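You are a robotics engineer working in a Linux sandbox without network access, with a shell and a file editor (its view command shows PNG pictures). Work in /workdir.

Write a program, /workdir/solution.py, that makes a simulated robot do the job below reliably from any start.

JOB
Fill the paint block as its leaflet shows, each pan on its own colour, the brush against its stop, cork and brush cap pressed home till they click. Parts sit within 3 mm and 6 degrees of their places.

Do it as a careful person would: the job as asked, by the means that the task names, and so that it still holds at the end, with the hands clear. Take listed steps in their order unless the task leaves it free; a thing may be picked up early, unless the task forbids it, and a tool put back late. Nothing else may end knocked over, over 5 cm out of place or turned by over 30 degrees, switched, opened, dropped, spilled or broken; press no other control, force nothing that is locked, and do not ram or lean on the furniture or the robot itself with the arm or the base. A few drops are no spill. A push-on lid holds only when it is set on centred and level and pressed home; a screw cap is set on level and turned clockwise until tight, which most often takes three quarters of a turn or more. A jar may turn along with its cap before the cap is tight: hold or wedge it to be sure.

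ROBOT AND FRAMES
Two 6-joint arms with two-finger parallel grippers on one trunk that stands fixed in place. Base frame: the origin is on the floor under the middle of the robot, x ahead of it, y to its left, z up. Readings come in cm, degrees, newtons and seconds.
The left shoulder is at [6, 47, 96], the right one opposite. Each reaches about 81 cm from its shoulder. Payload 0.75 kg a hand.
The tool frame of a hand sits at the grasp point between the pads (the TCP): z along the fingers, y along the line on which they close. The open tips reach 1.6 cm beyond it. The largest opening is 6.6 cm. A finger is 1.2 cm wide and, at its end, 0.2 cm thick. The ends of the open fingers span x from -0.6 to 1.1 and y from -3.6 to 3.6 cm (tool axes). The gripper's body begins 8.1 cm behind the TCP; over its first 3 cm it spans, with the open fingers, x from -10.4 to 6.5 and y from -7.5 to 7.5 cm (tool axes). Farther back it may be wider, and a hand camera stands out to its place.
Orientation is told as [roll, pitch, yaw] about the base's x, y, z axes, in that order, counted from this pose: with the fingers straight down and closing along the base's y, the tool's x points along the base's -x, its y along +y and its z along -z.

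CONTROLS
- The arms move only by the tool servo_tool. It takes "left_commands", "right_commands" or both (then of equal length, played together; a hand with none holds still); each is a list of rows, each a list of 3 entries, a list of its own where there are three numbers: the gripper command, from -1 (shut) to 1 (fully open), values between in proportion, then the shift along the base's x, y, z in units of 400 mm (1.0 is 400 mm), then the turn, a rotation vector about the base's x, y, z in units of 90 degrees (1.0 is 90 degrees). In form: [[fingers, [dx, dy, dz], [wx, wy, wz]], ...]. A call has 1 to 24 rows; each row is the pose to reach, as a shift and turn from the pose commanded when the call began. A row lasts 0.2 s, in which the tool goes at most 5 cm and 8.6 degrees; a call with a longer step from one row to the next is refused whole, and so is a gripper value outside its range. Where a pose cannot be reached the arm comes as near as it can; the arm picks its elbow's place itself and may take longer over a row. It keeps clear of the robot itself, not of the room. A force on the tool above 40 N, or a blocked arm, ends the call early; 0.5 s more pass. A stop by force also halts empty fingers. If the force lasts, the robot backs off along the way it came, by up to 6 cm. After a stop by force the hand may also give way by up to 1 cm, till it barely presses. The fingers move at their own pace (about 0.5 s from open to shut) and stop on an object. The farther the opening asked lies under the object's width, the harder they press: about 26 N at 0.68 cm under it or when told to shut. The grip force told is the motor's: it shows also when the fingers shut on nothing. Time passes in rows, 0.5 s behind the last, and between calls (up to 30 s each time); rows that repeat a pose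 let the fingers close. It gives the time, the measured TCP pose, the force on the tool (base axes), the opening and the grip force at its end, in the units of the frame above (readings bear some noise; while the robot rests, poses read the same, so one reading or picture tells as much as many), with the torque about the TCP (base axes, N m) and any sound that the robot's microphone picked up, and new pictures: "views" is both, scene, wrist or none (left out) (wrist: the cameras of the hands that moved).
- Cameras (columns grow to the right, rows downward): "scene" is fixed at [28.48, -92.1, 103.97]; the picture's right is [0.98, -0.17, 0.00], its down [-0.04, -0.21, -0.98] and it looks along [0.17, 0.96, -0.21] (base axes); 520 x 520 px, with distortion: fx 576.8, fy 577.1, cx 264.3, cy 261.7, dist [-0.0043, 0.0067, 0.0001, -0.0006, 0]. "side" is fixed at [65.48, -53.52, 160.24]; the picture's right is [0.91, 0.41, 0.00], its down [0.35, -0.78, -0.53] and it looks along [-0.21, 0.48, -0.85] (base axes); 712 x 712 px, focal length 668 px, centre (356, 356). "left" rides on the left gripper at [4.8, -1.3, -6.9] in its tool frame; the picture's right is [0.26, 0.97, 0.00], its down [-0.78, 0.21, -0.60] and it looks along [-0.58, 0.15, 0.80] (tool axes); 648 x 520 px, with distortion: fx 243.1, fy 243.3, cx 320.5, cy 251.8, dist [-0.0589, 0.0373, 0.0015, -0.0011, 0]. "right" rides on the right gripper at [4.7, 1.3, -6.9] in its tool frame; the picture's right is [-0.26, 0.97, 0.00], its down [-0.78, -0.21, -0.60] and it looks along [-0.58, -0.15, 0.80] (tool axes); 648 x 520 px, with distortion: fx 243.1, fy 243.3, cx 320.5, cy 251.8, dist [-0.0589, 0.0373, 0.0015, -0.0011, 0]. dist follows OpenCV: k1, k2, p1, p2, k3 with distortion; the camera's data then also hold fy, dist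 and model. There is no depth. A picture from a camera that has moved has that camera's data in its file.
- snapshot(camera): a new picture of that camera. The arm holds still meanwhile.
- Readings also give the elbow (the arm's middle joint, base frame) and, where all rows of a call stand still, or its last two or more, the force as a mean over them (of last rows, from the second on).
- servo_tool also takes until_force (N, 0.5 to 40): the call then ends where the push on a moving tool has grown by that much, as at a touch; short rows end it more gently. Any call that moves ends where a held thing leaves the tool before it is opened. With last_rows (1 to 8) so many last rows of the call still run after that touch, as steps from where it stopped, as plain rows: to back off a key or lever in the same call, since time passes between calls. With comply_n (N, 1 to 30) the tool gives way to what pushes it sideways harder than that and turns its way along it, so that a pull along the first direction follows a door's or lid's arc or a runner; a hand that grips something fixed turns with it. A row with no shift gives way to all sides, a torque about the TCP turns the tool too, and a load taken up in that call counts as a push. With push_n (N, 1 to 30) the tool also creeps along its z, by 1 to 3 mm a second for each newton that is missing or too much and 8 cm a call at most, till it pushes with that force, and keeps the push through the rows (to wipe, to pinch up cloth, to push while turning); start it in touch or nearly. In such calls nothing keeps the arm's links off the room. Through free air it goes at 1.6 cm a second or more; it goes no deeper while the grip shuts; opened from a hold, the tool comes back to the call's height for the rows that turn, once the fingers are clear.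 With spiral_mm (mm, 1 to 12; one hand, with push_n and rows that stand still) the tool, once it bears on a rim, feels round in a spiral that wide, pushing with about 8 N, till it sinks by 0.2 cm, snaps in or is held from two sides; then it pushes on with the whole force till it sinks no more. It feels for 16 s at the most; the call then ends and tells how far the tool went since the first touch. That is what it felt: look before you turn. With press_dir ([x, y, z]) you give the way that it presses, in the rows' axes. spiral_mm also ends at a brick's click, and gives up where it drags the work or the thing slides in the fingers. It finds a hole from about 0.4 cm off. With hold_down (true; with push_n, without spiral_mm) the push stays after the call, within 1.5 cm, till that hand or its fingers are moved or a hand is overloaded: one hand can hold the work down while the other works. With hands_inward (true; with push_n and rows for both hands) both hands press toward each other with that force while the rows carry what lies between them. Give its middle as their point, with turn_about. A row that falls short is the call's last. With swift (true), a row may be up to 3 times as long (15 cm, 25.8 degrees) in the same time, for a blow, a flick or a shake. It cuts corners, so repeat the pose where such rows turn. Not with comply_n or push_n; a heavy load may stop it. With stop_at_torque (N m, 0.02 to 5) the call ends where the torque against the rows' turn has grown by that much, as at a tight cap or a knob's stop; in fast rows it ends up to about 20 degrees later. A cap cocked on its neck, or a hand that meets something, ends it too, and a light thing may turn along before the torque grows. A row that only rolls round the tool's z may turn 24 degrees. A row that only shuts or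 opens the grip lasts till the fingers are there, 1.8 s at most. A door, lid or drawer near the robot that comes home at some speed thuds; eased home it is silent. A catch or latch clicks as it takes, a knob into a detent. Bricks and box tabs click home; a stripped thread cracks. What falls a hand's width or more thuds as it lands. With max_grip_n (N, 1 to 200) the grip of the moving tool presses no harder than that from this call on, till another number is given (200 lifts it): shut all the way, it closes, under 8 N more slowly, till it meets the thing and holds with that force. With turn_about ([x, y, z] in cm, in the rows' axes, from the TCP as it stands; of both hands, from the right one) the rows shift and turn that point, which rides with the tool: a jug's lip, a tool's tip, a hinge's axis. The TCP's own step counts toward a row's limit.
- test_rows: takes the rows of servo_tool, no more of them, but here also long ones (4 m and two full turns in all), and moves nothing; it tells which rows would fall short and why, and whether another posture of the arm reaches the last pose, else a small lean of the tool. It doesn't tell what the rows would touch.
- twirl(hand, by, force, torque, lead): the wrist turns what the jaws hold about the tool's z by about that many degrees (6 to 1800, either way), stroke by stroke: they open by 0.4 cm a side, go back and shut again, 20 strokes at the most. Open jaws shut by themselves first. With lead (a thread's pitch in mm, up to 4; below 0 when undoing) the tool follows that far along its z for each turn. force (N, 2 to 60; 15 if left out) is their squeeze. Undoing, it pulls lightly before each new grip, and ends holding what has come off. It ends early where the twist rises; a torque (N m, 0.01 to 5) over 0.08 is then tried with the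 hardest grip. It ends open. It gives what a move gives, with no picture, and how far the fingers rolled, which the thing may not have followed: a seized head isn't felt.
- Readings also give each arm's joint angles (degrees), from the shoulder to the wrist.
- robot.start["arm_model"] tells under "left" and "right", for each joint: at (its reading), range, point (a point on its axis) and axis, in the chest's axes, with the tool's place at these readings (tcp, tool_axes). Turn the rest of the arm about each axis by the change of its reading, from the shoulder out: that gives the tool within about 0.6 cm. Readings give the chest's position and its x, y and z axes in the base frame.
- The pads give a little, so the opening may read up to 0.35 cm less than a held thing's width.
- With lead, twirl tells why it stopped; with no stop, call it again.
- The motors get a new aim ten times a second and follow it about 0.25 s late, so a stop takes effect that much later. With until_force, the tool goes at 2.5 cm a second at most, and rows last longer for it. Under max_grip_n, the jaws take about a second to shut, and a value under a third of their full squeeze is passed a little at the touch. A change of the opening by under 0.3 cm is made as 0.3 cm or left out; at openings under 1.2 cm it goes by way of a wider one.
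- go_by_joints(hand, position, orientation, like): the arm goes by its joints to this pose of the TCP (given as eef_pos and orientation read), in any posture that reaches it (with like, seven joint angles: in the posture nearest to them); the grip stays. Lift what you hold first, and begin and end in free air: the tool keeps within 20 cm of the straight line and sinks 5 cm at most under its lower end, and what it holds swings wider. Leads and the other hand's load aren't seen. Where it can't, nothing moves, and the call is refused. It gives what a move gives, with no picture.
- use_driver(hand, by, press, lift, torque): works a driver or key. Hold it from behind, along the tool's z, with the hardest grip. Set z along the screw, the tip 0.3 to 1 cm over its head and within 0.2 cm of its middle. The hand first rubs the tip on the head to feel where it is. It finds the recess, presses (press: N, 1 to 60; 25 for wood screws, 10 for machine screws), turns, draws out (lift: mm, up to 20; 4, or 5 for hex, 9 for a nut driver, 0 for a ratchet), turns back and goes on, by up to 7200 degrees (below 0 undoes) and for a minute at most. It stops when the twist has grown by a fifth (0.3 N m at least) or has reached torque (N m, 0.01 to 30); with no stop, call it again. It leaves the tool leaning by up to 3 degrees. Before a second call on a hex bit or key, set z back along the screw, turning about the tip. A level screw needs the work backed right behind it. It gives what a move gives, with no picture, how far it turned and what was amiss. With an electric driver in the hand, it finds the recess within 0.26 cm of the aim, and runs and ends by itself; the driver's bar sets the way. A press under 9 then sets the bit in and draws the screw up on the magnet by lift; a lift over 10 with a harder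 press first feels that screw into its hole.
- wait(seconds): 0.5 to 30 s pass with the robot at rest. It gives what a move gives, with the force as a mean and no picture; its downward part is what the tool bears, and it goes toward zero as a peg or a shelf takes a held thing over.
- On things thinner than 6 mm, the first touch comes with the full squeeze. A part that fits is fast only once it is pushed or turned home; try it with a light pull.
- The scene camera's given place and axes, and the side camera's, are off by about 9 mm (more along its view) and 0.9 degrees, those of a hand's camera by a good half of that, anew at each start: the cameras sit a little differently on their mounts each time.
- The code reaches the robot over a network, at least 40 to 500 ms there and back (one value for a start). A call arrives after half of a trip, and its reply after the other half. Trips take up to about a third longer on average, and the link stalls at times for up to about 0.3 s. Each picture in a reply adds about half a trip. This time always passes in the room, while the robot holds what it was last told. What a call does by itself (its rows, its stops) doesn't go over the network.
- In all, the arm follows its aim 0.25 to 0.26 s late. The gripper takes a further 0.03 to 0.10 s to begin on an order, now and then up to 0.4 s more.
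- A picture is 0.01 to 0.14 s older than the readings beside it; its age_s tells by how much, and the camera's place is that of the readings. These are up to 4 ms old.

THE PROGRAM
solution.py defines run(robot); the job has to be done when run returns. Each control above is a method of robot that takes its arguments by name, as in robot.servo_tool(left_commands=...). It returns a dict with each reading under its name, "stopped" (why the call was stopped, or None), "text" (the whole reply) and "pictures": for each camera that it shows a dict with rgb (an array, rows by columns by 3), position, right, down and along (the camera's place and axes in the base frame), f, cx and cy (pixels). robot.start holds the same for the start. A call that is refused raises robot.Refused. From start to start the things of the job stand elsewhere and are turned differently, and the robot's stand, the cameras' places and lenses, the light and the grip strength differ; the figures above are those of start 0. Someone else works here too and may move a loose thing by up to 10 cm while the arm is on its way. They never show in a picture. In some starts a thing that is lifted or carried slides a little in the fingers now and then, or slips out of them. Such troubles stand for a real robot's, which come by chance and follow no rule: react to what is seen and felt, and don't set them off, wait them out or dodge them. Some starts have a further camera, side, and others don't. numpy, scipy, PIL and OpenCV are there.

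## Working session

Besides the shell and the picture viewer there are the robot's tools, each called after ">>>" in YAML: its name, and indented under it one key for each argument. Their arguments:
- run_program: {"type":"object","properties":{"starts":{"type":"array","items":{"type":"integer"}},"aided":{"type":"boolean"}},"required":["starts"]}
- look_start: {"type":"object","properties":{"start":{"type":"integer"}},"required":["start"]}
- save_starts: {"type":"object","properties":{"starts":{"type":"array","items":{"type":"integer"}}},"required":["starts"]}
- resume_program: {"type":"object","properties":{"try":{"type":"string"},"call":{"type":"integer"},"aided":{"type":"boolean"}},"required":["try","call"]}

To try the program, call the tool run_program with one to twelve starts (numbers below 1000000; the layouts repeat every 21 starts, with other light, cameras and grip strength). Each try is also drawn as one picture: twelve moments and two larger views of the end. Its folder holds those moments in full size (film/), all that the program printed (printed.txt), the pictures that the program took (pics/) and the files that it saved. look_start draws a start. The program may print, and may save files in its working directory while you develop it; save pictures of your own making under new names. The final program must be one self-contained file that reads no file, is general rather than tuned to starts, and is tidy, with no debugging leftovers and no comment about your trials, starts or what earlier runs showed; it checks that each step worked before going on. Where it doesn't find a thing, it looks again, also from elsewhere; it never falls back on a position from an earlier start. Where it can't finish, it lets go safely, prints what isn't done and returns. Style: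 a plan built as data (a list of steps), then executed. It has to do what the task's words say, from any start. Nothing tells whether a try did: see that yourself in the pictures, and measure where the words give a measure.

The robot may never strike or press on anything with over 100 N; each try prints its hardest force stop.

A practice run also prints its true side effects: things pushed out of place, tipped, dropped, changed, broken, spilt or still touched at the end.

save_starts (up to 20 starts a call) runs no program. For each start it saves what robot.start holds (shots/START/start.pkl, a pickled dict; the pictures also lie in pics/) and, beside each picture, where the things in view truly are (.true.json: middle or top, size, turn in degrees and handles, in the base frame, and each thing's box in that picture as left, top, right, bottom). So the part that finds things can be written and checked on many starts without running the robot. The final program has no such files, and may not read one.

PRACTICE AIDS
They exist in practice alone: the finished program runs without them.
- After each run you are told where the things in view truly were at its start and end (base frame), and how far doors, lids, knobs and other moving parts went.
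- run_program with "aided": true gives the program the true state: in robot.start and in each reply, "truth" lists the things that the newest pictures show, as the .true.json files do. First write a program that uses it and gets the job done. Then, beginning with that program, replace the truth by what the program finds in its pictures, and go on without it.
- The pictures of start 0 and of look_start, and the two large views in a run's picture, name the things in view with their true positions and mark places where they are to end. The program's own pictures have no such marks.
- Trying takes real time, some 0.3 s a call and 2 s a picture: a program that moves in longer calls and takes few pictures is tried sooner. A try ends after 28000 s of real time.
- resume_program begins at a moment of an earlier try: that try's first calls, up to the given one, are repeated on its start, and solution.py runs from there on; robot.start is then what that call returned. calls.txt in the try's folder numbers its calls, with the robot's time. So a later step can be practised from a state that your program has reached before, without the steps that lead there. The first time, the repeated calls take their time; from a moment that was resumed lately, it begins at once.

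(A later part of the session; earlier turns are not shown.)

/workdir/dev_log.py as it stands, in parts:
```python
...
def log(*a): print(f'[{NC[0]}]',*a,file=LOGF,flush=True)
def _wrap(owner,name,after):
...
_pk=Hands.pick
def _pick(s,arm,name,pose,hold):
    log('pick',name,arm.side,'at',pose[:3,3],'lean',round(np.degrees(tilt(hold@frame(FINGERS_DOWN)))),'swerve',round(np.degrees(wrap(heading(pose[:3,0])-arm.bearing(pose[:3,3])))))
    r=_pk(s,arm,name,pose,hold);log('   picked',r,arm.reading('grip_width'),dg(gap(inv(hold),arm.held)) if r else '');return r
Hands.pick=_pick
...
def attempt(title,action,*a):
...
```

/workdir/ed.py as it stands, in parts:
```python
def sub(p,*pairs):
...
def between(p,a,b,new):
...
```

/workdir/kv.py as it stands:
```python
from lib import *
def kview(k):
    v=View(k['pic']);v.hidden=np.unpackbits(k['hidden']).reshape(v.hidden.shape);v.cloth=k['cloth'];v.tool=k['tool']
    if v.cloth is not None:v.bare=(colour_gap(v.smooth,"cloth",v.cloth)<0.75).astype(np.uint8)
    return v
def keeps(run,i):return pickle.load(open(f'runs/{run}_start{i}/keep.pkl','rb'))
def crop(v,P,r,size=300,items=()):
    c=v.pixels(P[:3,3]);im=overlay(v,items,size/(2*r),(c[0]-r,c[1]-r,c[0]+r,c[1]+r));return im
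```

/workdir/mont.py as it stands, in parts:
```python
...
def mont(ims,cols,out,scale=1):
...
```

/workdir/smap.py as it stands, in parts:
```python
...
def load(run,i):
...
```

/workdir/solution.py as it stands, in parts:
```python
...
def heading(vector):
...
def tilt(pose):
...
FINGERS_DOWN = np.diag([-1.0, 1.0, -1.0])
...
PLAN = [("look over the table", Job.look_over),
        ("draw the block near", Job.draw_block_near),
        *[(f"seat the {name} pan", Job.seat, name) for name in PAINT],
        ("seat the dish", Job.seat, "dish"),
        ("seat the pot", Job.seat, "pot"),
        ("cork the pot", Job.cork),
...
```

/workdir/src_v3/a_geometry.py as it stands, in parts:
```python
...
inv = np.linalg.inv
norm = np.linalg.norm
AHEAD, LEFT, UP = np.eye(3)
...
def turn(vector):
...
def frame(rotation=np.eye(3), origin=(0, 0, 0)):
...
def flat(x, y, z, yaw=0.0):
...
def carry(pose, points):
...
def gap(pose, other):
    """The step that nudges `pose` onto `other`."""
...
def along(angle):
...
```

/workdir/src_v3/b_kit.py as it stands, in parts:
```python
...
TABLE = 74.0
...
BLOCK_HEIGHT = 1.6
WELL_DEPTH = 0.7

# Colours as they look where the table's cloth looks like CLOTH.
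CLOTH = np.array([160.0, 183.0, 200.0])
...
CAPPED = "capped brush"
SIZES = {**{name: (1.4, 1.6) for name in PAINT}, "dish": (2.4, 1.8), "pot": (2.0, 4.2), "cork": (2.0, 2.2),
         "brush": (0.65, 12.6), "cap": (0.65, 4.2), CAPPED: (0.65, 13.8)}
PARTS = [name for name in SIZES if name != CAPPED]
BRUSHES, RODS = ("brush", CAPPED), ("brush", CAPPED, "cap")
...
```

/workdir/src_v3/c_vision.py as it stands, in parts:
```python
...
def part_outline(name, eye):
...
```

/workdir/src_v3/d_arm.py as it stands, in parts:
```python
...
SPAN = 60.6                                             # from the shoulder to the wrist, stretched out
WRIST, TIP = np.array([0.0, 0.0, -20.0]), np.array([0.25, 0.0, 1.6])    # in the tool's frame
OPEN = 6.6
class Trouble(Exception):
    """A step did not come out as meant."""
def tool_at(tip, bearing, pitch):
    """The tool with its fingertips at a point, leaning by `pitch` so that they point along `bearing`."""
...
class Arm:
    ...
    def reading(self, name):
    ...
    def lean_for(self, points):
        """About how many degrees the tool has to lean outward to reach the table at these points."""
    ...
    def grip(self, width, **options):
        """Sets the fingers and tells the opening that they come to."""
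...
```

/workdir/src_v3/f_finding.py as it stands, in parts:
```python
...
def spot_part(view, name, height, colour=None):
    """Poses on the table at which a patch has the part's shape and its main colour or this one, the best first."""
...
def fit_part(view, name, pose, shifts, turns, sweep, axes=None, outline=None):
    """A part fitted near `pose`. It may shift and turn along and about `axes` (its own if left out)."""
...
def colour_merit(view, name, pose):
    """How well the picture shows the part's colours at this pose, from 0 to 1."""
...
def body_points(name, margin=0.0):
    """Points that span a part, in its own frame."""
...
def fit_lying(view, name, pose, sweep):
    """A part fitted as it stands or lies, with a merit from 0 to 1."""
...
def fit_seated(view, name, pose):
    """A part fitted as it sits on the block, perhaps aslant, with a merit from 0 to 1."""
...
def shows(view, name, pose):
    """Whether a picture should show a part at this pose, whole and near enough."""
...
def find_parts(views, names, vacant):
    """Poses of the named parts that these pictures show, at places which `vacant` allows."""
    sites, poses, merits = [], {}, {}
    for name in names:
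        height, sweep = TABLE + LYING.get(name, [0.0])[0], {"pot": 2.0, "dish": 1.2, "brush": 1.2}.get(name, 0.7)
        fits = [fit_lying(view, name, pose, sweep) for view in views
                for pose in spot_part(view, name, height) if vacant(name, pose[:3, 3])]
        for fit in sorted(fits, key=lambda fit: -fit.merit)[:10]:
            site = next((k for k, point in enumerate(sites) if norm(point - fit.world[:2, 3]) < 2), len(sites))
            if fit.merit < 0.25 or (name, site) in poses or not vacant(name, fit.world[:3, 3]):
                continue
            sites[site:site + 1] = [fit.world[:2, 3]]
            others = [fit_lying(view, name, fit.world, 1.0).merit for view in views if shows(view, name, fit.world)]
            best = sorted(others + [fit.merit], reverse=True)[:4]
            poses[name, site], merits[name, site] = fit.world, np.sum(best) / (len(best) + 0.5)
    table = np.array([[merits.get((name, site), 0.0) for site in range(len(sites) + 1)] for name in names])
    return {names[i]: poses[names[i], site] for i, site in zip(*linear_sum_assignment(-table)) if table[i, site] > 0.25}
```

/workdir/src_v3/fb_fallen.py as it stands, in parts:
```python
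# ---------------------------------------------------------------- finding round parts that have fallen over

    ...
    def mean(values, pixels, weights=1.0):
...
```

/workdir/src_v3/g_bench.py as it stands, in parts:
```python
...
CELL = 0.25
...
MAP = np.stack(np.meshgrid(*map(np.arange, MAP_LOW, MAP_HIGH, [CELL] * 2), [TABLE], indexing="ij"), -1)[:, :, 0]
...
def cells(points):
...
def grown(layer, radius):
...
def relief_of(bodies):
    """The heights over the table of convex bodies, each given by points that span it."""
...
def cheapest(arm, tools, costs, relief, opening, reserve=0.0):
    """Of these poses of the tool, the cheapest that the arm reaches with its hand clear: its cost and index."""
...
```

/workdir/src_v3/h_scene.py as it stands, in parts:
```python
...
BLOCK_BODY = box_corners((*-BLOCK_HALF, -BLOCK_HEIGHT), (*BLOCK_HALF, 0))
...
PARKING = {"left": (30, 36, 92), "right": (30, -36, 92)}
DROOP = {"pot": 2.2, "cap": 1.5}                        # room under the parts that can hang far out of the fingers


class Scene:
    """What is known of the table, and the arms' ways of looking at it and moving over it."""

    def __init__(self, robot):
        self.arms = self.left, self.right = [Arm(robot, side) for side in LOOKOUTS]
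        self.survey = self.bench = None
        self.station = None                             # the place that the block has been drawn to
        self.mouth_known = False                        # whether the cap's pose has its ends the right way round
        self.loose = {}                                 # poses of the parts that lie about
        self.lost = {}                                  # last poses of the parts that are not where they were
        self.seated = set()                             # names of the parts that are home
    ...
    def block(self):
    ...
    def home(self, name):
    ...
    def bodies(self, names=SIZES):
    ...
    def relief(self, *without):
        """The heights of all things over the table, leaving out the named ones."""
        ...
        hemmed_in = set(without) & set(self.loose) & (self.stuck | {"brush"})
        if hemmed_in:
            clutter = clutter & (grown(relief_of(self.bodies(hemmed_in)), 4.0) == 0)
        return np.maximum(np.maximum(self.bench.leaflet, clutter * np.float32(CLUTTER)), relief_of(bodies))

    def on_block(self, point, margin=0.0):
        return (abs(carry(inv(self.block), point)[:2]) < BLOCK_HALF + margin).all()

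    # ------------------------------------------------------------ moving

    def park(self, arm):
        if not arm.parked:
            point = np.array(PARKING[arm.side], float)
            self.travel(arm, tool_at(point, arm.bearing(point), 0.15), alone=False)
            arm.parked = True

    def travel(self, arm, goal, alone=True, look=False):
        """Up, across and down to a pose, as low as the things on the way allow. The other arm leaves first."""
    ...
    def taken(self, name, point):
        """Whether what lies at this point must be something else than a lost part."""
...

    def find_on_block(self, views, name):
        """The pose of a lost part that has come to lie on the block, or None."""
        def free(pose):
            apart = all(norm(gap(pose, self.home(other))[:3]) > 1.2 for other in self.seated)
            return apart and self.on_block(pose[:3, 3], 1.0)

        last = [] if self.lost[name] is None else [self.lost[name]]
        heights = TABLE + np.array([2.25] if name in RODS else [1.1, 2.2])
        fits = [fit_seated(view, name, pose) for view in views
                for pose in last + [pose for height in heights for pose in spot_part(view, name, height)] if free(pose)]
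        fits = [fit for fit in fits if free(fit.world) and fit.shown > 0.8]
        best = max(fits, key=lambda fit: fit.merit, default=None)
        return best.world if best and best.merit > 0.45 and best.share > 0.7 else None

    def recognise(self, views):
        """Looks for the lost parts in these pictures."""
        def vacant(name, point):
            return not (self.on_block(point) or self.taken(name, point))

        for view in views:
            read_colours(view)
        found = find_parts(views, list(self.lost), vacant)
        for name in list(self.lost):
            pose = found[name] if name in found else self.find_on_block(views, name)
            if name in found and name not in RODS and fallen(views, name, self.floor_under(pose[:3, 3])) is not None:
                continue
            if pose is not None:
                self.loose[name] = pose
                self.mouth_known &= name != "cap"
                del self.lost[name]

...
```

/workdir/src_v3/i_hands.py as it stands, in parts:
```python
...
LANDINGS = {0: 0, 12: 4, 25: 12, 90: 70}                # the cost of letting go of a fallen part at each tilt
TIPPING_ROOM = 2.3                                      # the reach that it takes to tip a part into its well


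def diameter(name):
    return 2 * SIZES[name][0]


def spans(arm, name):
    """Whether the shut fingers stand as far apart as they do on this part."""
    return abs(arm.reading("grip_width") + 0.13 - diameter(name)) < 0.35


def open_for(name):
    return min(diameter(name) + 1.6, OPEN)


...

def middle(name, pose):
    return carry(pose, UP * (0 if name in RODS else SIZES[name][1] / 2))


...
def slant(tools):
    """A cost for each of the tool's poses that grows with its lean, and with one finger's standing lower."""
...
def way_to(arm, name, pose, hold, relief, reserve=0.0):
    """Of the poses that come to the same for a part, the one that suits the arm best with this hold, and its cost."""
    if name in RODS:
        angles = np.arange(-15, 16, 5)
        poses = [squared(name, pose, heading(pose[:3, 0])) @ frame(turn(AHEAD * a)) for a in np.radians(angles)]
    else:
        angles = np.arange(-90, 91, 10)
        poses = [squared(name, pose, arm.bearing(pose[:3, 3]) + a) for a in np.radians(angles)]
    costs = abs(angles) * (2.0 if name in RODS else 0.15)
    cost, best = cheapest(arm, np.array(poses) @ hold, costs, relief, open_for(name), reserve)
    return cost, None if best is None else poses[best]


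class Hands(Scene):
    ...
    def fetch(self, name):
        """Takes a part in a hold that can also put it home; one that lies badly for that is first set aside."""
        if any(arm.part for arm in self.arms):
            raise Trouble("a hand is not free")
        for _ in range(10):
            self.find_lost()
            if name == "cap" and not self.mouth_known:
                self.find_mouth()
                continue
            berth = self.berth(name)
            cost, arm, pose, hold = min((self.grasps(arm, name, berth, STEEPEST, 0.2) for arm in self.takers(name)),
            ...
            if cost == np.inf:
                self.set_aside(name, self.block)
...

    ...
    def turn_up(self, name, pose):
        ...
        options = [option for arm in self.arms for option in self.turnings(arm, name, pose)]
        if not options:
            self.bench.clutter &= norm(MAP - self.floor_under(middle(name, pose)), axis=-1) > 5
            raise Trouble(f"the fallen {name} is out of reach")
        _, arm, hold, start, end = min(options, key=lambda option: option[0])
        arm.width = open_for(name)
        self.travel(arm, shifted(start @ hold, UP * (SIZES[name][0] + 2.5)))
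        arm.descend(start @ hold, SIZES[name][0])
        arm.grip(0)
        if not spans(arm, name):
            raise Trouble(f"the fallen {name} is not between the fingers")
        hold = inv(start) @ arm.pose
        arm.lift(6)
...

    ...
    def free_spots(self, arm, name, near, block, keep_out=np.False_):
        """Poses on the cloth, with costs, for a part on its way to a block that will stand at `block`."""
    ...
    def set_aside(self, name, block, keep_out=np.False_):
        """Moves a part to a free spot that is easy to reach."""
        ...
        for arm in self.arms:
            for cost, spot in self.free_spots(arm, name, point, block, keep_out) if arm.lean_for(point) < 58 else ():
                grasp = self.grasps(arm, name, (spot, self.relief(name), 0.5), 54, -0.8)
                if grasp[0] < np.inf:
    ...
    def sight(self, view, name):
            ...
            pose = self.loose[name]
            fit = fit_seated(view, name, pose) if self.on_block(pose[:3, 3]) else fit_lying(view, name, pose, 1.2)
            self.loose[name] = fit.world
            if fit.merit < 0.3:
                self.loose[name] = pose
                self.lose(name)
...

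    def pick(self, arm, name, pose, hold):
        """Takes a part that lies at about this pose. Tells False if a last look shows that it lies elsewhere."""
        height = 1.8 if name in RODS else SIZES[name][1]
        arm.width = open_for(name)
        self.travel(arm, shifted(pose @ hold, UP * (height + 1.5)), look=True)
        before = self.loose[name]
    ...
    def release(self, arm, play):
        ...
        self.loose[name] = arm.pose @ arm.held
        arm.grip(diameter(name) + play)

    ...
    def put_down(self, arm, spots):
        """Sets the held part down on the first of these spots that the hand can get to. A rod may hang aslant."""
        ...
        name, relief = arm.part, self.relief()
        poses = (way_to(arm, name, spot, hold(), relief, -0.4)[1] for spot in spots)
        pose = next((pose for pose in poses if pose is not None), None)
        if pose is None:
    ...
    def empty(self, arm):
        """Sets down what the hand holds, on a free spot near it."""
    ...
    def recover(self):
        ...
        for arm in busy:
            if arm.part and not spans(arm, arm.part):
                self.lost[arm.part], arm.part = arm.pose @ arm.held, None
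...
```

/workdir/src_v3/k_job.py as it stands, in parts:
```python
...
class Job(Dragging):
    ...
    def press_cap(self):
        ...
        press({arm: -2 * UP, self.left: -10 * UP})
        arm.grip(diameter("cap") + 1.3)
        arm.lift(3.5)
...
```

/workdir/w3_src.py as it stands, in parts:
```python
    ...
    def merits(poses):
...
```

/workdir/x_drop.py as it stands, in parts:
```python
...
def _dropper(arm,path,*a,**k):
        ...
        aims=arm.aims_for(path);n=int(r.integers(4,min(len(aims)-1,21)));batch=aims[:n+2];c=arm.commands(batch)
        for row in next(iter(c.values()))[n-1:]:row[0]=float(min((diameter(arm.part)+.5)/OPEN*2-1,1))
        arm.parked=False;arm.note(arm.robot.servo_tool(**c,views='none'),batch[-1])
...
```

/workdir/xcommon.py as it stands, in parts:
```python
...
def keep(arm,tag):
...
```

```bash
cd /workdir && cat sv.py lib.py | head -50; cat > u2.py <<'EOF'
from smap import *
j=load('031',51);j.loose={};j.seated=set(PARTS)-{'cap'}
rng=np.random.default_rng(0);relief=j.relief();B=j.block;print(j.survey.place)
body=body_points('cap',-0.1)
def ok(P):
    pts=carry(P,body);return (pts[:,2]-TABLE-relief[cells(pts)]).min()>0 and pts[:,0].min()>35.5
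def sample_pose(on):
    while 1:
        p=carry(B,(rng.uniform(-4,13),rng.uniform(-11,4),0))
        if j.on_block(p)!=on:continue
        P=flat(*p[:2],TABLE+.65+1.6*on,rng.uniform(0,6.28))
        if ok(P):
            if rng.random()<.5:
                s=rng.choice([-1,1])
                for k in range(30):
                    Q=P@flat(0,.1*s,0)
                    if not ok(Q) or j.on_block(Q[:3,3])!=on:break
                    P=Q
            return P
def holds(kind):
    if kind=='std':return np.array([tool_at((1.45,0,-.38),0,np.radians(l)) for l in range(-15,50,5)])
    if kind=='across':return np.array([tool_at((x,0,-.33),b,np.radians(l)) for x in np.arange(-1.8,1.9,.3) for b in(0,np.pi) for l in(-15,0,15,30)])
    return np.array([tool_at((0,y,-.2),b,np.radians(l)) for y in(-.5,0,.5) for b in(np.pi/2,-np.pi/2) for l in(-15,0,15,30)])
er=-grown(-relief,.25)
for on in(True,False):
    R=[]
    for n in range(60):
        P=sample_pose(on);r=[]
        for kind,op,rel in(('std',2.9,relief),('across',2.9,relief),('across',2.2,relief),('across',2.2,er),('ends',5.8,relief),('ends',5.1,relief),('ends',5.1,er)):
            T=P@holds(kind);r.append(any(cheapest(a,T,np.zeros(len(T)),rel,op,-.8)[1] is not None for a in j.arms))
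        R.append(r)
    R=np.array(R);print('on' if on else 'beside',R.mean(0).round(2),'2.9|5.8',(R[:,1]|R[:,4]).mean(),'2.2|5.1',(R[:,2]|R[:,5]).mean(),'eroded',(R[:,3]|R[:,6]).mean())
EOF
time python u2.py
```

```text
from lib import *
class Fake:
    def __init__(s,start):s.start=start
def load(i,run='015'):
    start,LOG,T=pickle.load(open(f'runs/{run}_start{i}/log.pkl','rb'));r=Fake(start)
    return {s:Arm(r,s) for s in('left','right')},LOG,T
STARTS=[11,14,18,7,8,10,13,26,22,24,36]
if __name__=='__main__':
    A,LOG,T=load(7)
    mont([r['pictures'][s]['rgb'][:,:,::-1].copy() for t,s,r in LOG if t=='survey'],4,'my/g1.png',.6)
def calibrated(i):
    A,LOG,T=load(i);views=[]
    for t,s,r in LOG:
        a=A[s];a.note(r)
        if a.mount is a.drawn_mount:a.mount,_=find_mount(a,View(r['pictures'][s]))
        v=hand_view(a);v.arm=a;v.tag=t;views.append(v)
    v,f=search_block([v for v in views if v.tag=='survey']);S=Survey(list(A.values()),place_of(v.pose@f.pose))
    for v in views:
        v.pose=v.arm.pose_at(v.joints)@v.arm.mount
        f=fit_block(v,S.block,slack=2.)
        if f.share<.85:
            p=spot_block(v);p[2]=S.place[2]
            if norm(p-S.place)<8:f=fit_block(v,block_at(p),slack=2.)
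        if f.share>.85 and f.count>150:S.update(v.arm,v,f)
    for v in views:v.pose=v.arm.pose_at(v.joints)@v.arm.mount
    return A,S,views,T
NAMES={**{c:c+' paint pan' for c in PAINT},'dish':'white mixing dish','pot':'teal water pot','cork':'cork stopper','brush':'pocket brush','cap':'brass brush cap'}
def cached(i):
    import os
    f=f'my/cal{i}.pkl'
    if not os.path.exists(f):
        A,S,views,T=calibrated(i)
        pickle.dump((S.place,[(dict(rgb=v.rgb.astype(np.uint8),f=v.focal[0],fy=v.focal[1],cx=v.centre[0],cy=v.centre[1],dist=v.dist,right=v.pose[:3,0],down=v.pose[:3,1],along=v.pose[:3,2],position=v.pose[:3,3]),v.hidden,v.tag) for v in views],T),open(f,'wb'))
    place,vs,T=pickle.load(open(f,'rb'));views=[]
    for d,h,t in vs:v=View(d);v.hidden=h;v.tag=t;views.append(v)
    return place,views,T
import glob,pickle,json,time,sys
for _f in sorted(glob.glob('/workdir/src/*.py')):
    exec(compile(open(_f).read(),_f,'exec'))
from mont import mont
np.set_printoptions(precision=2,suppress=True,linewidth=200)
def dg(x): return np.r_[x[:3],np.degrees(x[3:])]
def truth_of(i): return {t['name']:t for f in glob.glob(f'/workdir/shots/{i}/pics/*.true.json') for t in json.load(open(f))['things']}
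def overlay(view,items,scale=1,crop=None):
    im=np.clip(view.rgb,0,255).astype(np.uint8)[:,:,::-1]
    x0,y0,x1,y1=crop or (0,0,im.shape[1],im.shape[0])
    x0=max(0,int(x0));y0=max(0,int(y0))
    im=cv2.resize(im[y0:int(y1),x0:int(x1)],None,fx=scale,fy=scale,interpolation=cv2.INTER_CUBIC)
    for pose,table,col in items:
        px=view.project(carry(pose,table[:,:3]))
[46.41 -4.56 -1.47]
on [0.4  0.75 0.82 0.85 0.63 0.65 0.85] 2.9|5.8 0.85 2.2|5.1 0.8833333333333333 eroded 0.9666666666666667
beside [0.57 0.82 0.85 0.9  0.82 0.87 0.88] 2.9|5.8 0.9833333333333333 2.2|5.1 1.0 eroded 1.0
real	0m4.562s
user	0m4.561s
sys	0m0.108s
```

```bash
cd /workdir && cat ed.py && grep -n "diameter\|spans(" src/*.py && cat > p1.py <<'EOF'
from ed import *
sub('i_hands.py','''def diameter(name):
    return 2 * SIZES[name][0]


def spans(arm, name):
    """Whether the shut fingers stand as far apart as they do on this part."""
    return abs(arm.reading("grip_width") + 0.13 - diameter(name)) < 0.35


def open_for(name):
    return min(diameter(name) + 1.6, OPEN)
''','''def span(name, hold=ACROSS):
    """How far a part keeps the fingers apart in a hold: by its diameter or, if held by its ends, by its length."""
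    radius, length = SIZES[name]
    return length if name in RODS and abs(hold[0, 1]) > 0.7 else 2 * radius


def spans(arm, name, hold=ACROSS):
    """Whether the shut fingers stand as far apart as they do on this part."""
    return abs(arm.reading("grip_width") + 0.13 - span(name, hold)) < 0.35


def open_for(name, hold=ACROSS, play=WIDE):
    return min(span(name, hold) + play, OPEN)
''',
'''TIPPING_ROOM = 2.3                                      # the reach that it takes to tip a part into its well
''','''TIPPING_ROOM = 2.3                                      # the reach that it takes to tip a part into its well
WIDE, NARROW = 1.6, 1.0                                 # the fingers' play round a part that lies free, or hemmed in
ACROSS = tool_at((0, 0, 0), 0, 0)                       # a hold across a part
''',
'''def middle(name, pose):''','''def tight_holds(name):
    """Sets of holds for a rod that is hemmed in, with costs: across it anywhere, and the cap by its ends."""
    places = np.arange(-1.5, 1.6, 0.25) if name == "cap" else np.arange(-5.5, 3.6, 0.5)
    kinds = [([(x, 0, -0.35) for x in places], (0, 180)), ([(0, y, -0.25) for y in (-0.4, 0, 0.4)], (90, -90))]
    for tips, bearings in kinds[:1 + (name == "cap")]:
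        ways = list(product(tips, np.radians(bearings), np.radians(range(-45, 46, 15))))
        yield np.array([tool_at(*way) for way in ways]), np.array([2 * norm(tip) for tip, _, _ in ways])


def middle(name, pose):''',
'''costs, relief, open_for(name), reserve)''','''costs, relief, open_for(name, hold), reserve)''',
'''            for cost, spot in self.free_spots(arm, name, point, block, keep_out) if arm.lean_for(point) < 58 else ():
''','''            near = norm(point - arm.chain.shoulder) < SPAN - WRIST[2] + TIP[2]
            for cost, spot in self.free_spots(arm, name, point, block, keep_out) if near else ():
''',
'''        if not options:
            self.stuck.add(name)
            raise Trouble(f"the {name} is out of reach")
        _, arm, pose, hold, spot = min(options, key=lambda option: option[0])
        if self.pick(arm, name, pose, hold):
            self.put_down(arm, [spot])
''','''        if options:
            _, arm, pose, hold, spot = min(options, key=lambda option: option[0])
            if self.pick(arm, name, pose, hold):
                self.put_down(arm, [spot])
        elif not (name in RODS and self.free_rod(name)):
            self.stuck.add(name)
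            raise Trouble(f"the {name} is out of reach")

    def free_rod(self, name):
        """Takes a rod wherever the fingers can get at it, and lays it in the open. Tells False if there is no way."""
        pose, relief, options = self.loose[name], self.relief(name), []
        if name in self.stuck:
            relief = -grown(-relief, CELL)
        for arm, (holds, costs) in product(self.arms, tight_holds(name)):
            tools, opening = pose @ holds, open_for(name, holds[0], NARROW)
            cost, best = cheapest(arm, tools, costs + slant(tools), relief, opening, -0.8)
            if best is not None:
                options.append((cost + 3 * arm.parked, arm, holds[best]))
        if options:
            _, arm, hold = min(options, key=lambda option: option[0])
            if self.pick(arm, name, pose, hold, NARROW):
                self.empty(arm)
        return bool(options)
''',
'''            fit = fit_seated(view, name, pose) if self.on_block(pose[:3, 3]) else fit_lying(view, name, pose, 1.2)
            self.loose[name] = fit.world
            if fit.merit < 0.3:
''','''            fit = fit_seated(view, name, pose) if self.by_block(name, pose) else fit_lying(view, name, pose, 1.2)
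            self.loose[name] = fit.world
            if fit.merit < 0.3 and fit.share * fit.shown * colour_merit(view, name, fit.world) < 0.75:
''',
'''    def pick(self, arm, name, pose, hold):''','''    def pick(self, arm, name, pose, hold, play=WIDE):''',
'''        height = 1.8 if name in RODS else SIZES[name][1]
        arm.width = open_for(name)
''','''        height = 1.8 if name in RODS else SIZES[name][1]
        arm.width = open_for(name, hold, play)
''',
'''        arm.grip(0)
        if not spans(arm, name):
            raise Trouble(f"the {name} is not between the fingers")
        arm.part''','''        arm.grip(0)
        if not spans(arm, name, inv(pose) @ arm.pose):
            raise Trouble(f"the {name} is not between the fingers")
        arm.part''',
'''arm.grip(diameter(name) + play)''','''arm.grip(open_for(name, arm.hold, play))''',
'''        if not spans(arm, name):
            raise Trouble(f"the {name} has slipped")''','''        if not spans(arm, name, arm.hold):
            raise Trouble(f"the {name} has slipped")''',
'''        poses = (way_to(arm, name, spot, hold(), relief, -0.4)[1] for spot in spots)
''','''        yaws = np.radians((0, 45, -45, 90, -90, 135, -135, 180))
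        poses = (way_to(arm, name, spot @ flat(0, 0, 0, yaw), hold(), relief, -0.4)[1] for spot in spots for yaw in yaws)
''',
'''not spans(arm, arm.part):''','''not spans(arm, arm.part, arm.hold):''')
sub('k_job.py','arm.grip(diameter("cap") + 1.3)','arm.grip(span("cap") + 1.3)')
sub('h_scene.py','''    # ------------------------------------------------------------ moving
''','''    def by_block(self, name, pose, margin=0.0):
        """Whether a part lies on the block or, if it is the cap, near enough to lean on it."""
        return self.on_block(pose[:3, 3], margin + 2.6 * (name == "cap"))

    # ------------------------------------------------------------ moving
''',
'''            return apart and self.on_block(pose[:3, 3], 1.0)

        last = [] if self.lost[name] is None else [self.lost[name]]
        heights = TABLE + np.array([2.25] if name in RODS else [1.1, 2.2])
        fits = [fit_seated(view, name, pose) for view in views
                for pose in last + [pose for height in heights for pose in spot_part(view, name, height)] if free(pose)]
        fits = [fit for fit in fits if free(fit.world) and fit.shown > 0.8]
        best = max(fits, key=lambda fit: fit.merit, default=None)
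        return best.world if best and best.merit > 0.45 and best.share > 0.7 else None
''','''            return apart and self.by_block(name, pose, 1.0)

        def agreement(fit):
            others = [fit_seated(view, name, fit.world) for view in views if shows(view, name, fit.world)]
            return np.mean([fit.merit] + [other.merit - norm(gap(fit.world, other.world)[:3]) for other in others])

        fits = []
        for view in views:
            poses = [pose @ frame(turn(LEFT * pitch)) for height, pitches in PERCHES.get(name, ROUND_PERCHES).items()
                     for pose in spot_part(view, name, TABLE + height) for pitch in np.radians(pitches)]
            fits += [fit_seated(view, name, pose) for pose in poses + [self.lost[name]] if free(pose)]
        fits = [fit for fit in fits if free(fit.world) and fit.shown > 0.8 and fit.merit > 0.45 and fit.share > 0.7]
        return max(fits, key=agreement).world if fits else None
''',
'''            apart = all(norm(gap(pose, self.home(other))[:3]) > 1.2 for other in self.seated)
            return apart and self.by_block(name, pose, 1.0)
''','''            return (pose is not None and self.by_block(name, pose, 1.0)
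                    and all(norm(gap(pose, self.home(other))[:3]) > 1.2 for other in self.seated))
''',
'''        """The pose of a lost part that has come to lie on the block, or None."""''',
'''        """The pose of a lost part that has come to lie on the block or against it, or None."""''',
'''            return not (self.on_block(point) or self.taken(name, point))
''','''            return not (self.by_block(name, frame(origin=point)) or self.taken(name, point))
''',
'''DROOP = {"pot": 2.2, "cap": 1.5}                        # room under the parts that can hang far out of the fingers
''','''DROOP = {"pot": 2.2, "cap": 1.5}                        # room under the parts that can hang far out of the fingers

# The heights at which a part may come to rest on the block or against it, each with its likely slopes in degrees.
ROUND_PERCHES = {1.1: [0], 2.2: [0]}
PERCHES = {"cap": {0.65: [0], 1.6: [-30, 30], 2.25: [0], 2.9: [-15, 0, 15]},
           **{name: {1.6: [-10, 10], 2.25: [0], 3.1: [0]} for name in BRUSHES}}
''')
sub('f_finding.py','''    table = np.array([[merits.get((name, site), 0.0) for site in range(len(sites) + 1)] for name in names])
''','''    table = np.array([[merits.get((name, site), 0.0) for site in range(len(sites) + 1)] for name in names], ndmin=2)
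''')
EOF
python p1.py; python -c "
import numpy as np
from scipy.optimize import linear_sum_assignment as l
print(l(-np.array([],ndmin=2)))"; sed -i 's/diameter(arm.part)/span(arm.part,arm.hold)/' x_drop.py; cat build.py
```

```text
def sub(p,*pairs):
    p='/workdir/src/'+p;s=open(p).read()
    for a,b in zip(pairs[::2],pairs[1::2]):
        assert s.count(a)==1,(p,s.count(a),a)
        s=s.replace(a,b)
    open(p,'w').write(s)
def between(p,a,b,new):
    p='/workdir/src/'+p;s=open(p).read();i=s.index(a);j=s.index(b,i) if b else len(s)
    open(p,'w').write(s[:i]+new+s[j:])
src/i_hands.py:11:def diameter(name):
src/i_hands.py:15:def spans(arm, name):
src/i_hands.py:17:    return abs(arm.reading("grip_width") + 0.13 - diameter(name)) < 0.35
src/i_hands.py:21:    return min(diameter(name) + 1.6, OPEN)
src/i_hands.py:153:        if not spans(arm, name):
src/i_hands.py:249:        if not spans(arm, name):
src/i_hands.py:260:        arm.grip(diameter(name) + play)
src/i_hands.py:265:        if not spans(arm, name):
src/i_hands.py:318:            if arm.part and not spans(arm, arm.part):
src/k_job.py:219:            if not spans(arm, "cap"):
src/k_job.py:226:        arm.grip(diameter("cap") + 1.3)
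(array([], dtype=int64), array([], dtype=int64))
import sys,glob
parts=[open(f).read().rstrip('\n') for f in sorted(glob.glob('/workdir/src/*.py'))]
if len(sys.argv)>1:
    parts+= [open(f).read() for f in sys.argv[1:]]
open('/workdir/solution.py','w').write('\n\n\n'.join(parts).rstrip('\n')+'\n')
```

```bash
cd /workdir && cat > p2.py <<'EOF'
from ed import *
sub('h_scene.py','''    def by_block(self, name, pose, margin=0.0):
        """Whether a part lies on the block or, if it is the cap, near enough to lean on it."""
        return self.on_block(pose[:3, 3], margin + 2.6 * (name == "cap"))
''','''    def by_block(self, name, point, margin=0.0):
        """Whether a part at this point lies on the block or, if it is the cap, near enough to lean on it."""
        return self.on_block(point, margin + 2.6 * (name == "cap"))
''','self.by_block(name, pose, 1.0)','self.by_block(name, pose[:3, 3], 1.0)','self.by_block(name, frame(origin=point))','self.by_block(name, point)')
sub('i_hands.py','''            fit = fit_seated(view, name, pose) if self.by_block(name, pose) else fit_lying(view, name, pose, 1.2)
''','''            raised = self.by_block(name, pose[:3, 3])
            fit = fit_seated(view, name, pose) if raised else fit_lying(view, name, pose, 1.2)
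''','''        yaws = np.radians((0, 45, -45, 90, -90, 135, -135, 180))
        poses = (way_to(arm, name, spot @ flat(0, 0, 0, yaw), hold(), relief, -0.4)[1] for spot in spots for yaw in yaws)
''','''        turns = [flat(0, 0, 0, yaw) for yaw in np.radians((0, 45, -45, 90, -90, 135, -135, 180))]
        poses = (way_to(arm, name, spot @ turned, hold(), relief, -0.4)[1] for spot in spots for turned in turns)
''')
EOF
python p2.py
cat > x_capdrop.py <<'EOF'
# stress test: the cap is let go over and beside the filled block
PLAN[:]=[p for p in PLAN if not p[0].startswith(('seat the','cork')) or p[0].split()[2] in('dish','black','blue','brown')]
_done=set();_r=[]
def _truth(arm,name='brass brush cap'):
    t=arm.reply.get('truth') or []
    t=t if isinstance(t,list) else t.get('things',t)
    return [x for x in t if isinstance(x,dict) and x.get('name')==name] if isinstance(t,list) else t
def _drop(job,k):
    if k in _done:return
    if not _r:_r.append(np.random.default_rng(int(abs(job.left.robot.start['left_eef_pos'][0]*1000))+DROP_SEED))
    r=_r[0];arm=job.fetch('cap');x,y,yaw=r.uniform(3,12),r.uniform(-6.5,1),r.uniform(-.45,.45)
    job.travel(arm,job.block@flat(x,y,3.3,yaw)@inv(arm.held));_done.add(k)
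    log('DROPPED cap',k,round(x,1),round(y,1),round(np.degrees(yaw)));print('drop',k)
    arm.grip(2.0);arm.grip(0);raise Trouble('let go')
_i=[p[0] for p in PLAN].index('lead the cap over the bristles')
PLAN[_i:_i]=[(f'drop {k}',_drop,k) for k in range(5)]
DROP_SEED=1
def _tell(r,s,*a):
    arm=a[0].arm if hasattr(a[0],'arm') else a[0][-1].arm
    if _done and 'cap' in s.loose:
        P=s.loose['cap'];log('   CAP',P[:3,3],'yaw',round(np.degrees(heading(P[:3,0]))),'pitch',round(np.degrees(-np.arcsin(P[2,0]))),'in block',carry(inv(s.block),P[:3,3]),'TRUE',_truth(arm))
    elif _done:log('   CAP lost TRUE',_truth(arm))
_wrap(Scene,'recognise',_tell);_wrap(Hands,'sight',_tell)
_wrap(Hands,'free_rod',lambda r,s,n:log('   free_rod',r))
_k0=_keep
def _keep(tag,view,**kw):
    if tag=='seated' and sys._getframe(3).f_code.co_name!='sight':return
    _k0(tag,view,truth=_truth(view.arm),block=attempt.job.block,**kw)
EOF
sed -i 's/^def _pick(s,arm,name,pose,hold):/def _pick(s,arm,name,pose,hold,*a):/; s/r=_pk(s,arm,name,pose,hold);/r=_pk(s,arm,name,pose,hold,*a);a and log("   tight hold",carry(hold,TIP),"span",span(name,hold));/' dev_log.py
python build.py dev_log.py x_capdrop.py && python -c "exec(open('solution.py').read());print([p[0] for p in PLAN])"; awk 'length>120' src/*.py
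cat > u3.py <<'EOF'
from smap import *
j=load('031',52);print(j.loose['pink'][:3,3])
j.pick=lambda *a:print('pick',a[0].side,a[1],np.degrees(tilt(a[3]@frame(FINGERS_DOWN))))
j.set_aside('pink',j.block)
for i,ns in((50,(272,275)),(51,(244,)),(56,(209,))):
    K=keeps('031',i) if 'keeps' in globals() else pickle.load(open(f'runs/031_start{i}/keep.pkl','rb'))
    from kv import kview
    j=load('031',i);name='brush' if i==56 else 'cap';j.loose={};j.seated=set(PARTS)-{'cap',name}
    for n in ns:
        vs=[kview(k) for k in K if k['n']==n and k['tag']=='search'];j.lost={name:None}
        t=time.time();P=j.find_on_block(vs,name);print(i,n,None if P is None else (P[:3,3],np.degrees(heading(P[:3,0])),np.degrees(np.arcsin(P[2,0]))),time.time()-t)
    if P is not None:
        j.loose[name]=P;j.lost={};j.pick=lambda *a:print('pick',a[0].side,a[1],carry(a[3],TIP),span(a[1],a[3]),np.degrees(tilt(a[2]@a[3]@frame(FINGERS_DOWN))),a[4:])
        try:j.set_aside(name,j.block)
        except Trouble as e:
            print(e);j.set_aside(name,j.block)
    for k in K:
        if i==50 and k['tag']=='sight' and 272<k['n']<290:
            v=kview(k);f=fit_seated(v,'cap',k['pose']);print('  sight',k['n'],k['pose'][:3,3],f.world[:3,3],round(f.share,2),round(f.merit,2))
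EOF
python u3.py
```

```text
['look over the table', 'draw the block near', 'seat the blue pan', 'seat the black pan', 'seat the brown pan', 'seat the dish', 'lay the brush against its stop', 'drop 0', 'drop 1', 'drop 2', 'drop 3', 'drop 4', 'lead the cap over the bristles', 'press the cap home', 'see that the capped brush lies against its stop', 'check the filled block']
[63.21 -0.66 74.01]
pick right pink 48.0
50 272 (array([42.09, -9.61, 76.77]), np.float64(145.34187227400227), np.float64(19.28881529355554)) 4.8759987354278564
50 275 (array([42.12, -9.5 , 76.07]), np.float64(140.80769890077622), np.float64(2.875062387504291)) 4.8996992111206055
pick right cap [ 1.45  0.   -0.38] 1.3 4.999999999999992 ()
  sight 273 [42.59 -9.25 74.66] [42.64 -9.31 74.75] 0.94 0.88
  sight 276 [42.56 -9.15 74.66] [42.64 -9.31 74.76] 0.94 0.88
  sight 279 [42.56 -9.14 74.66] [ 43.74 -10.14  74.41] 0.82 0.65
  sight 282 [42.57 -9.2  74.66] [ 43.88 -10.28  74.4 ] 0.84 0.65
  sight 285 [42.61 -9.18 74.66] [ 43.63 -10.03  74.56] 0.84 0.72
  sight 288 [42.55 -9.19 74.66] [42.51 -9.17 74.72] 0.94 0.88
51 244 (array([ 41.75, -10.15,  76.93]), np.float64(82.02026415914122), np.float64(0.30073969641661896)) 4.590976238250732
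pick right cap [ 1.45  0.   -0.38] 1.3 7.066574389261593 ()
56 209 (array([50.33, -9.56, 76.5 ]), np.float64(-118.74768095558288), np.float64(1.7827362949895298)) 2.0527901649475098
pick right brush [ 1.5   0.   -0.35] 1.3 13.21727769528862 (1.0,)
```

```bash
cd /workdir && cat > u4.py <<'EOF'
from kv import *
ims=[]
for k in keeps('031',50):
    if k['tag']=='sight' and k['n'] in(273,279,285):
        v=kview(k);ims.append(cv2.resize(k['pic']['rgb'][...,::-1].copy(),None,fx=.77,fy=.77))
        it=[]
        for P,c in((k['pose'],(0,255,0)),(k['fit'],(0,0,255))):
            Q=inv(v.pose)@P;it.append((Q,part_outline('cap',inv(Q)[:3,3]),c))
        ims.append(crop(v,k['pose'],60,400,it))
mont(ims[::2]+ims[1::2],3,'a.png')
EOF
python u4.py; sed -n 235,312p src/c_vision.py
```

```text
    """The edges of a round part, in a frame at the middle of its foot."""
    if name in PAINT:
        paint = WHITE - PAINT[name]
        table = [circle_edges(1.6 * UP, 1.265, paint, 40),
                 facing(circle_edges(1.6 * UP, 1.405, (-0.5, -0.5, -0.6), 32), eye, -0.05),
                 facing(circle_edges(1.42 * UP, 1.4, paint, 32, UP), eye, 0.25)]
        if not sunk:
            table.append(facing(circle_edges(0.75 * UP, 1.4, -paint, 48, UP), eye, 0.25))
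    elif name == "dish":
        table = [circle_edges(1.8 * UP, 2.09, BRIGHTER, 48), circle_edges(1.8 * UP, 2.4, -BRIGHTER, 48)]
    elif name == "pot":
        table = [circle_edges(4.2 * UP, 1.7, BRIGHTER, 64),
                 facing(circle_edges(4.2 * UP, 2.0, ANY, 24), eye, -0.05)]
    else:
        table = [facing(circle_edges(2.2 * UP, 1.99, ANY, 64), eye, -0.02),
                 facing(circle_edges(2.2 * UP, 1.99, -BRIGHTER, 32), eye, 0.2),
                 facing(circle_edges(1.1 * UP, 1.99, ANY, 48, UP), eye, 0.2)]
    return np.vstack(table)


def flank_edges(profile, eye, change, density=3):
    """The two sides of a body turned about x from a profile of (x, radius) points."""
    towards, table = unit(eye * (0, 1, 1)), []
    profile = [(x, radius - BLEED * norm(eye - x * AHEAD)) for x, radius in profile]
    for (x0, r0), (x1, r1) in zip(profile[:-1], profile[1:]):
        slope = (r1 - r0) / (x1 - x0)
        cosine = (r0 + slope * (eye[0] - x0)) / norm(eye[1:])
        for side in (-1, 1) if abs(cosine) < 1 else ():
            out = cosine * towards + side * np.sqrt(1 - cosine ** 2) * np.cross(AHEAD, towards)
            table.append(line_edges(x0 * AHEAD + r0 * out, x1 * AHEAD + r1 * out, out - slope * AHEAD,
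                                    change, int(np.ceil(density * np.hypot(x1 - x0, r1 - r0)))))
    return np.vstack(table + [np.zeros((0, 12))])


def hoop_edges(x, radius, eye, change, count, side=1):
    """The half of a hoop about x that is turned to the eye (side 1) or away from it (side -1)."""
    towards, angles = side * unit(eye * (0, 1, 1)), np.linspace(-1, 1, count)[:, None]
    out = np.cos(angles) * towards + np.sin(angles) * np.cross(AHEAD, towards)
    return edges(x * AHEAD + radius * out, np.cross(AHEAD, out), AHEAD, change)


def dome_edges(x, radius, eye, change, end):
    """The outline of a half ball at x that closes the end (1 or -1) of a rod."""
    sight, radius = unit(eye - x * AHEAD), radius - BLEED * norm(eye - x * AHEAD)
    side, angles = unit(np.cross(AHEAD, sight)), np.linspace(-1.2, 1.2, 10)[:, None]
    out = np.cos(angles) * end * np.cross(sight, side) + np.sin(angles) * side
    return edges(x * AHEAD + radius * out, np.cross(sight, out), out, change)


# Rods are fitted to tints. There the handle and the cap are greener, and the bristles less green, than all around.

def bristle_outline(eye, density=10):
    return flank_edges([(4.25, 0.42), (4.9, 0.43), (5.5, 0.34), (6.2, 0.12)], eye, GREENER, density)


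def brush_outline(eye, capped):
    """The brush, in a frame at its middle with x toward its tip."""
    table = [flank_edges([(-5.65, 0.62), (2.8, 0.67)], eye, -GREENER), dome_edges(-5.8, 0.62, eye, -GREENER, -1)]
    if capped:
        table += [flank_edges([(2.9, 0.64), (6.6, 0.64)], eye, -GREENER), hoop_edges(2.7, 0.65, eye, (1, 0, -1), 10)]
    else:
        table += [bristle_outline(eye, 3), hoop_edges(2.8, 0.5 if eye[0] > 2.8 else 0.65, eye, -GREENER, 8),
                  hoop_edges(4.2, 0.39 if eye[0] > 4.2 else 0.48, eye, (1, -0.5, -0.5), 8)]
    return np.vstack(table)


def cap_outline(eye):
    """The cap, in a frame at its middle with x toward its closed end."""
    table = [flank_edges([(-2.05, 0.65), (1.9, 0.65)], eye, -YELLOWER)] * 2
    for end, radius in ((-1, 0.62), (1, 0.55)):
        table.append(hoop_edges(2.1 * end, radius, eye, -end * YELLOWER, 10, -1 if end * eye[0] > 2.1 else 1))
    return np.vstack(table)


def part_outline(name, eye):
    if name in BRUSHES:
        return brush_outline(eye, name == CAPPED)
    return cap_outline(eye) if name == "cap" else round_outline(name, eye)
```

View /workdir/a.png

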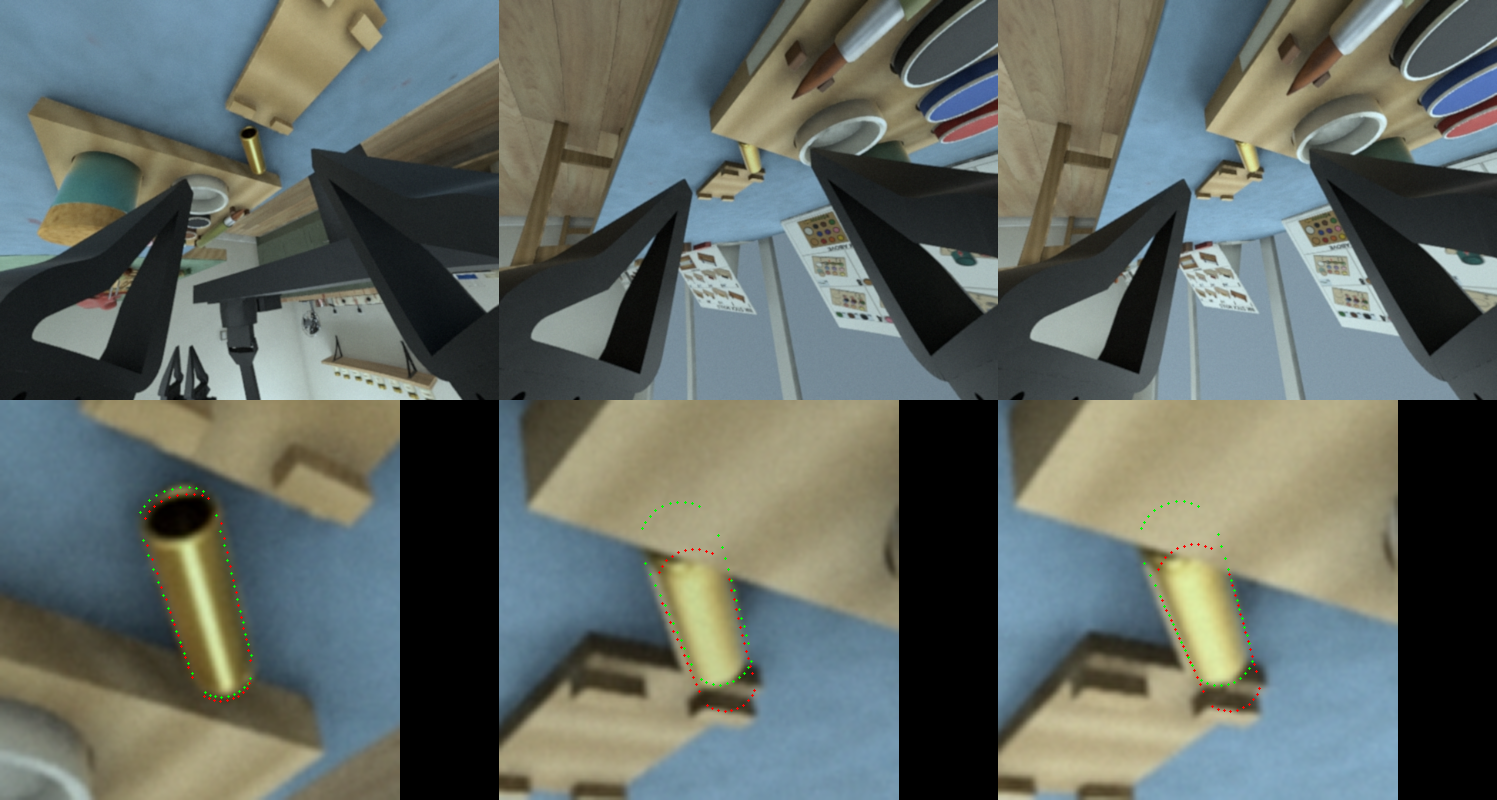

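```bash
cd /workdir && cat > p3.py <<'EOF'
from ed import *
s=open('src/fb_fallen.py').read().replace('finding round parts that have fallen over','finding parts that have fallen')
s+='''

def cap_at_rest(pose, floor):
    """The pose in which a cap with this middle and heading rests on a relief."""
    yaw, spots, pitches = heading(pose[:3, 0]), np.linspace(-1.7, 1.7, 19), np.radians(range(-45, 46, 3))
    under = floor[cells(pose[:3, 3] + np.outer(np.cos(pitches), spots)[..., None] * along(yaw))]
    heights = (under + np.outer(np.sin(pitches), spots)).max(1) + 0.1 * abs(pitches)
    level = flat(*pose[:2, 3], TABLE + SIZES["cap"][0] + heights.min(), yaw)
    return level @ frame(turn(LEFT * pitches[heights.argmin()]))


def fit_perched(view, pose, floor):
    """The cap fitted as it rests on a relief, with a merit from 0 to 1."""
    for sweep in (0.6, 0.2):
        fit = fit_part(view, "cap", cap_at_rest(pose, floor), [1, 1, 0.1], [0.01, 3, 6], [sweep, sweep, 0])
        pose = fit.world
    fit.merit = fit.share * colour_merit(view, "cap", pose) - 0.3 * abs(gap(pose, cap_at_rest(pose, floor))[2])
    return fit
'''
open('src/fb_fallen.py','w').write(s)
between('h_scene.py','''
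# The heights at which a part may come''','''

class Scene''','''PERCHES = {"cap": (0.65, 1.5, 2.25, 3.1), "brush": (2.25, 3.1), CAPPED: (2.25, 3.1)}   # likely heights on the block
''')
between('h_scene.py','''    def find_on_block(''','''    def recognise(''','''    def fit_on_block(self, view, name, pose):
        """A part fitted as it lies on the block. The cap may lean on its edge or lie in the dish."""
        if name != "cap":
            return fit_seated(view, name, pose)
        floor = relief_of([carry(self.block, BLOCK_BODY)] + self.bodies(set(SIZES) - set(RODS)))
        floor[norm(MAP - self.home("dish")[:3, 3], axis=-1) < 2.1] = DISH_FLOOR
        return fit_perched(view, pose, floor)

    def find_on_block(self, views, name):
        """The pose of a lost part that has come to lie on the block or against it, or None."""
        def free(pose):
            return (pose is not None and self.by_block(name, pose[:3, 3], 1.0)
                    and all(norm(gap(pose, self.home(other))[:3]) > 1.2 for other in self.seated))

        def agreement(fit):
            others = [self.fit_on_block(view, name, fit.world) for view in views if shows(view, name, fit.world)]
            return np.mean([fit.merit] + [other.merit - norm(gap(fit.world, other.world)[:3]) for other in others])

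        fits = []
        for view in views:
            poses = [pose for height in PERCHES.get(name, (1.1, 2.2)) for pose in spot_part(view, name, TABLE + height)]
            fits += [self.fit_on_block(view, name, pose) for pose in [self.lost[name]] + poses if free(pose)]
        fits = [fit for fit in fits if free(fit.world) and fit.shown > 0.8 and fit.merit > 0.45 and fit.share > 0.7]
        return max(fits, key=agreement).world if fits else None

''')
sub('b_kit.py','WELL_DEPTH = 0.7\n','WELL_DEPTH = 0.7\nDISH_FLOOR = 1.2                                        # over the table, when the dish is in its well\n')
sub('i_hands.py','fit = fit_seated(view, name, pose) if raised else','fit = self.fit_on_block(view, name, pose) if raised else',
'''            if name == "cap" and not self.mouth_known:
''','''            if name == "cap" and self.by_block(name, self.loose[name][:3, 3]):
                self.free_rod(name)
                continue
            if name == "cap" and not self.mouth_known:
''',
'''        elif not (name in RODS and self.free_rod(name)):
            self.stuck.add(name)
            raise Trouble(f"the {name} is out of reach")
''','''        elif name in RODS:
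            self.free_rod(name)
        else:
            self.stuck.add(name)
            raise Trouble(f"the {name} is out of reach")
''',
''' and lays it in the open. Tells False if there is no way."""''',''' and lays it in the open."""''',
'''        if options:
            _, arm, hold = min(options, key=lambda option: option[0])
            if self.pick(arm, name, pose, hold, NARROW):
                self.empty(arm)
        return bool(options)
''','''        if not options:
            self.stuck.add(name)
            raise Trouble(f"the fingers can't get at the {name}")
        _, arm, hold = min(options, key=lambda option: option[0])
        if self.pick(arm, name, pose, hold, NARROW):
            self.empty(arm)
''')
EOF
python p3.py; sed -i "s/f=fit_seated(v,'cap',k\['pose'\])/f=j.fit_on_block(v,'cap',k['pose'])/; s/try:j.set_aside(name,j.block)/try:j.free_rod(name)/; s/print(e);j.set_aside(name,j.block)/print(e);j.free_rod(name)/" u3.py; python u3.py; awk 'length>120' src/*.py; grep -a -i "cap" runs/031_start51/printed.txt | head
```

```text
[63.21 -0.66 74.01]
pick right pink 48.0
50 272 None 1.9336211681365967
50 275 (array([42.55, -9.18, 74.75]), np.float64(140.15011985190253), np.float64(-1.0354599740296937)) 2.4619386196136475
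pick right cap [-0.5   0.   -0.35] 1.3 1.0355632145298397 (1.0,)
  sight 273 [42.59 -9.25 74.66] [42.63 -9.3  74.73] 0.9 0.82
  sight 276 [42.56 -9.15 74.66] [42.6  -9.29 74.7 ] 0.9 0.8
  sight 279 [42.56 -9.14 74.66] [ 43.72 -10.12  74.47] 0.84 0.61
  sight 282 [42.57 -9.2  74.66] [ 43.7  -10.11  74.49] 0.82 0.59
  sight 285 [42.61 -9.18 74.66] [ 43.59 -10.01  74.54] 0.78 0.64
  sight 288 [42.55 -9.19 74.66] [42.66 -9.3  74.71] 0.93 0.85
51 244 (array([ 41.98, -10.  ,  76.3 ]), np.float64(82.32184098298671), np.float64(0.7742200148901569)) 2.828676223754883
the fingers can't get at the cap
pick right cap [ 0.    0.4  -0.25] 4.2 15.017640448390074 (1.0,)
56 209 (array([50.33, -9.56, 76.5 ]), np.float64(-118.74768095558288), np.float64(1.7827362949895298)) 0.6417741775512695
pick right brush [ 1.5   0.   -0.35] 1.3 13.21727769528862 (1.0,)
(let go of cap )
lead the cap over the bristles: the held thing left the tool
lead the cap over the bristles: the cap is out of reach
lead the cap over the bristles: the cap is out of reach
lead the cap over the bristles: the cap is out of reach
lead the cap over the bristles: the cap is out of reach
lead the cap over the bristles: the cap is out of reach
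not done: lead the cap over the bristles; not in place: cap
```

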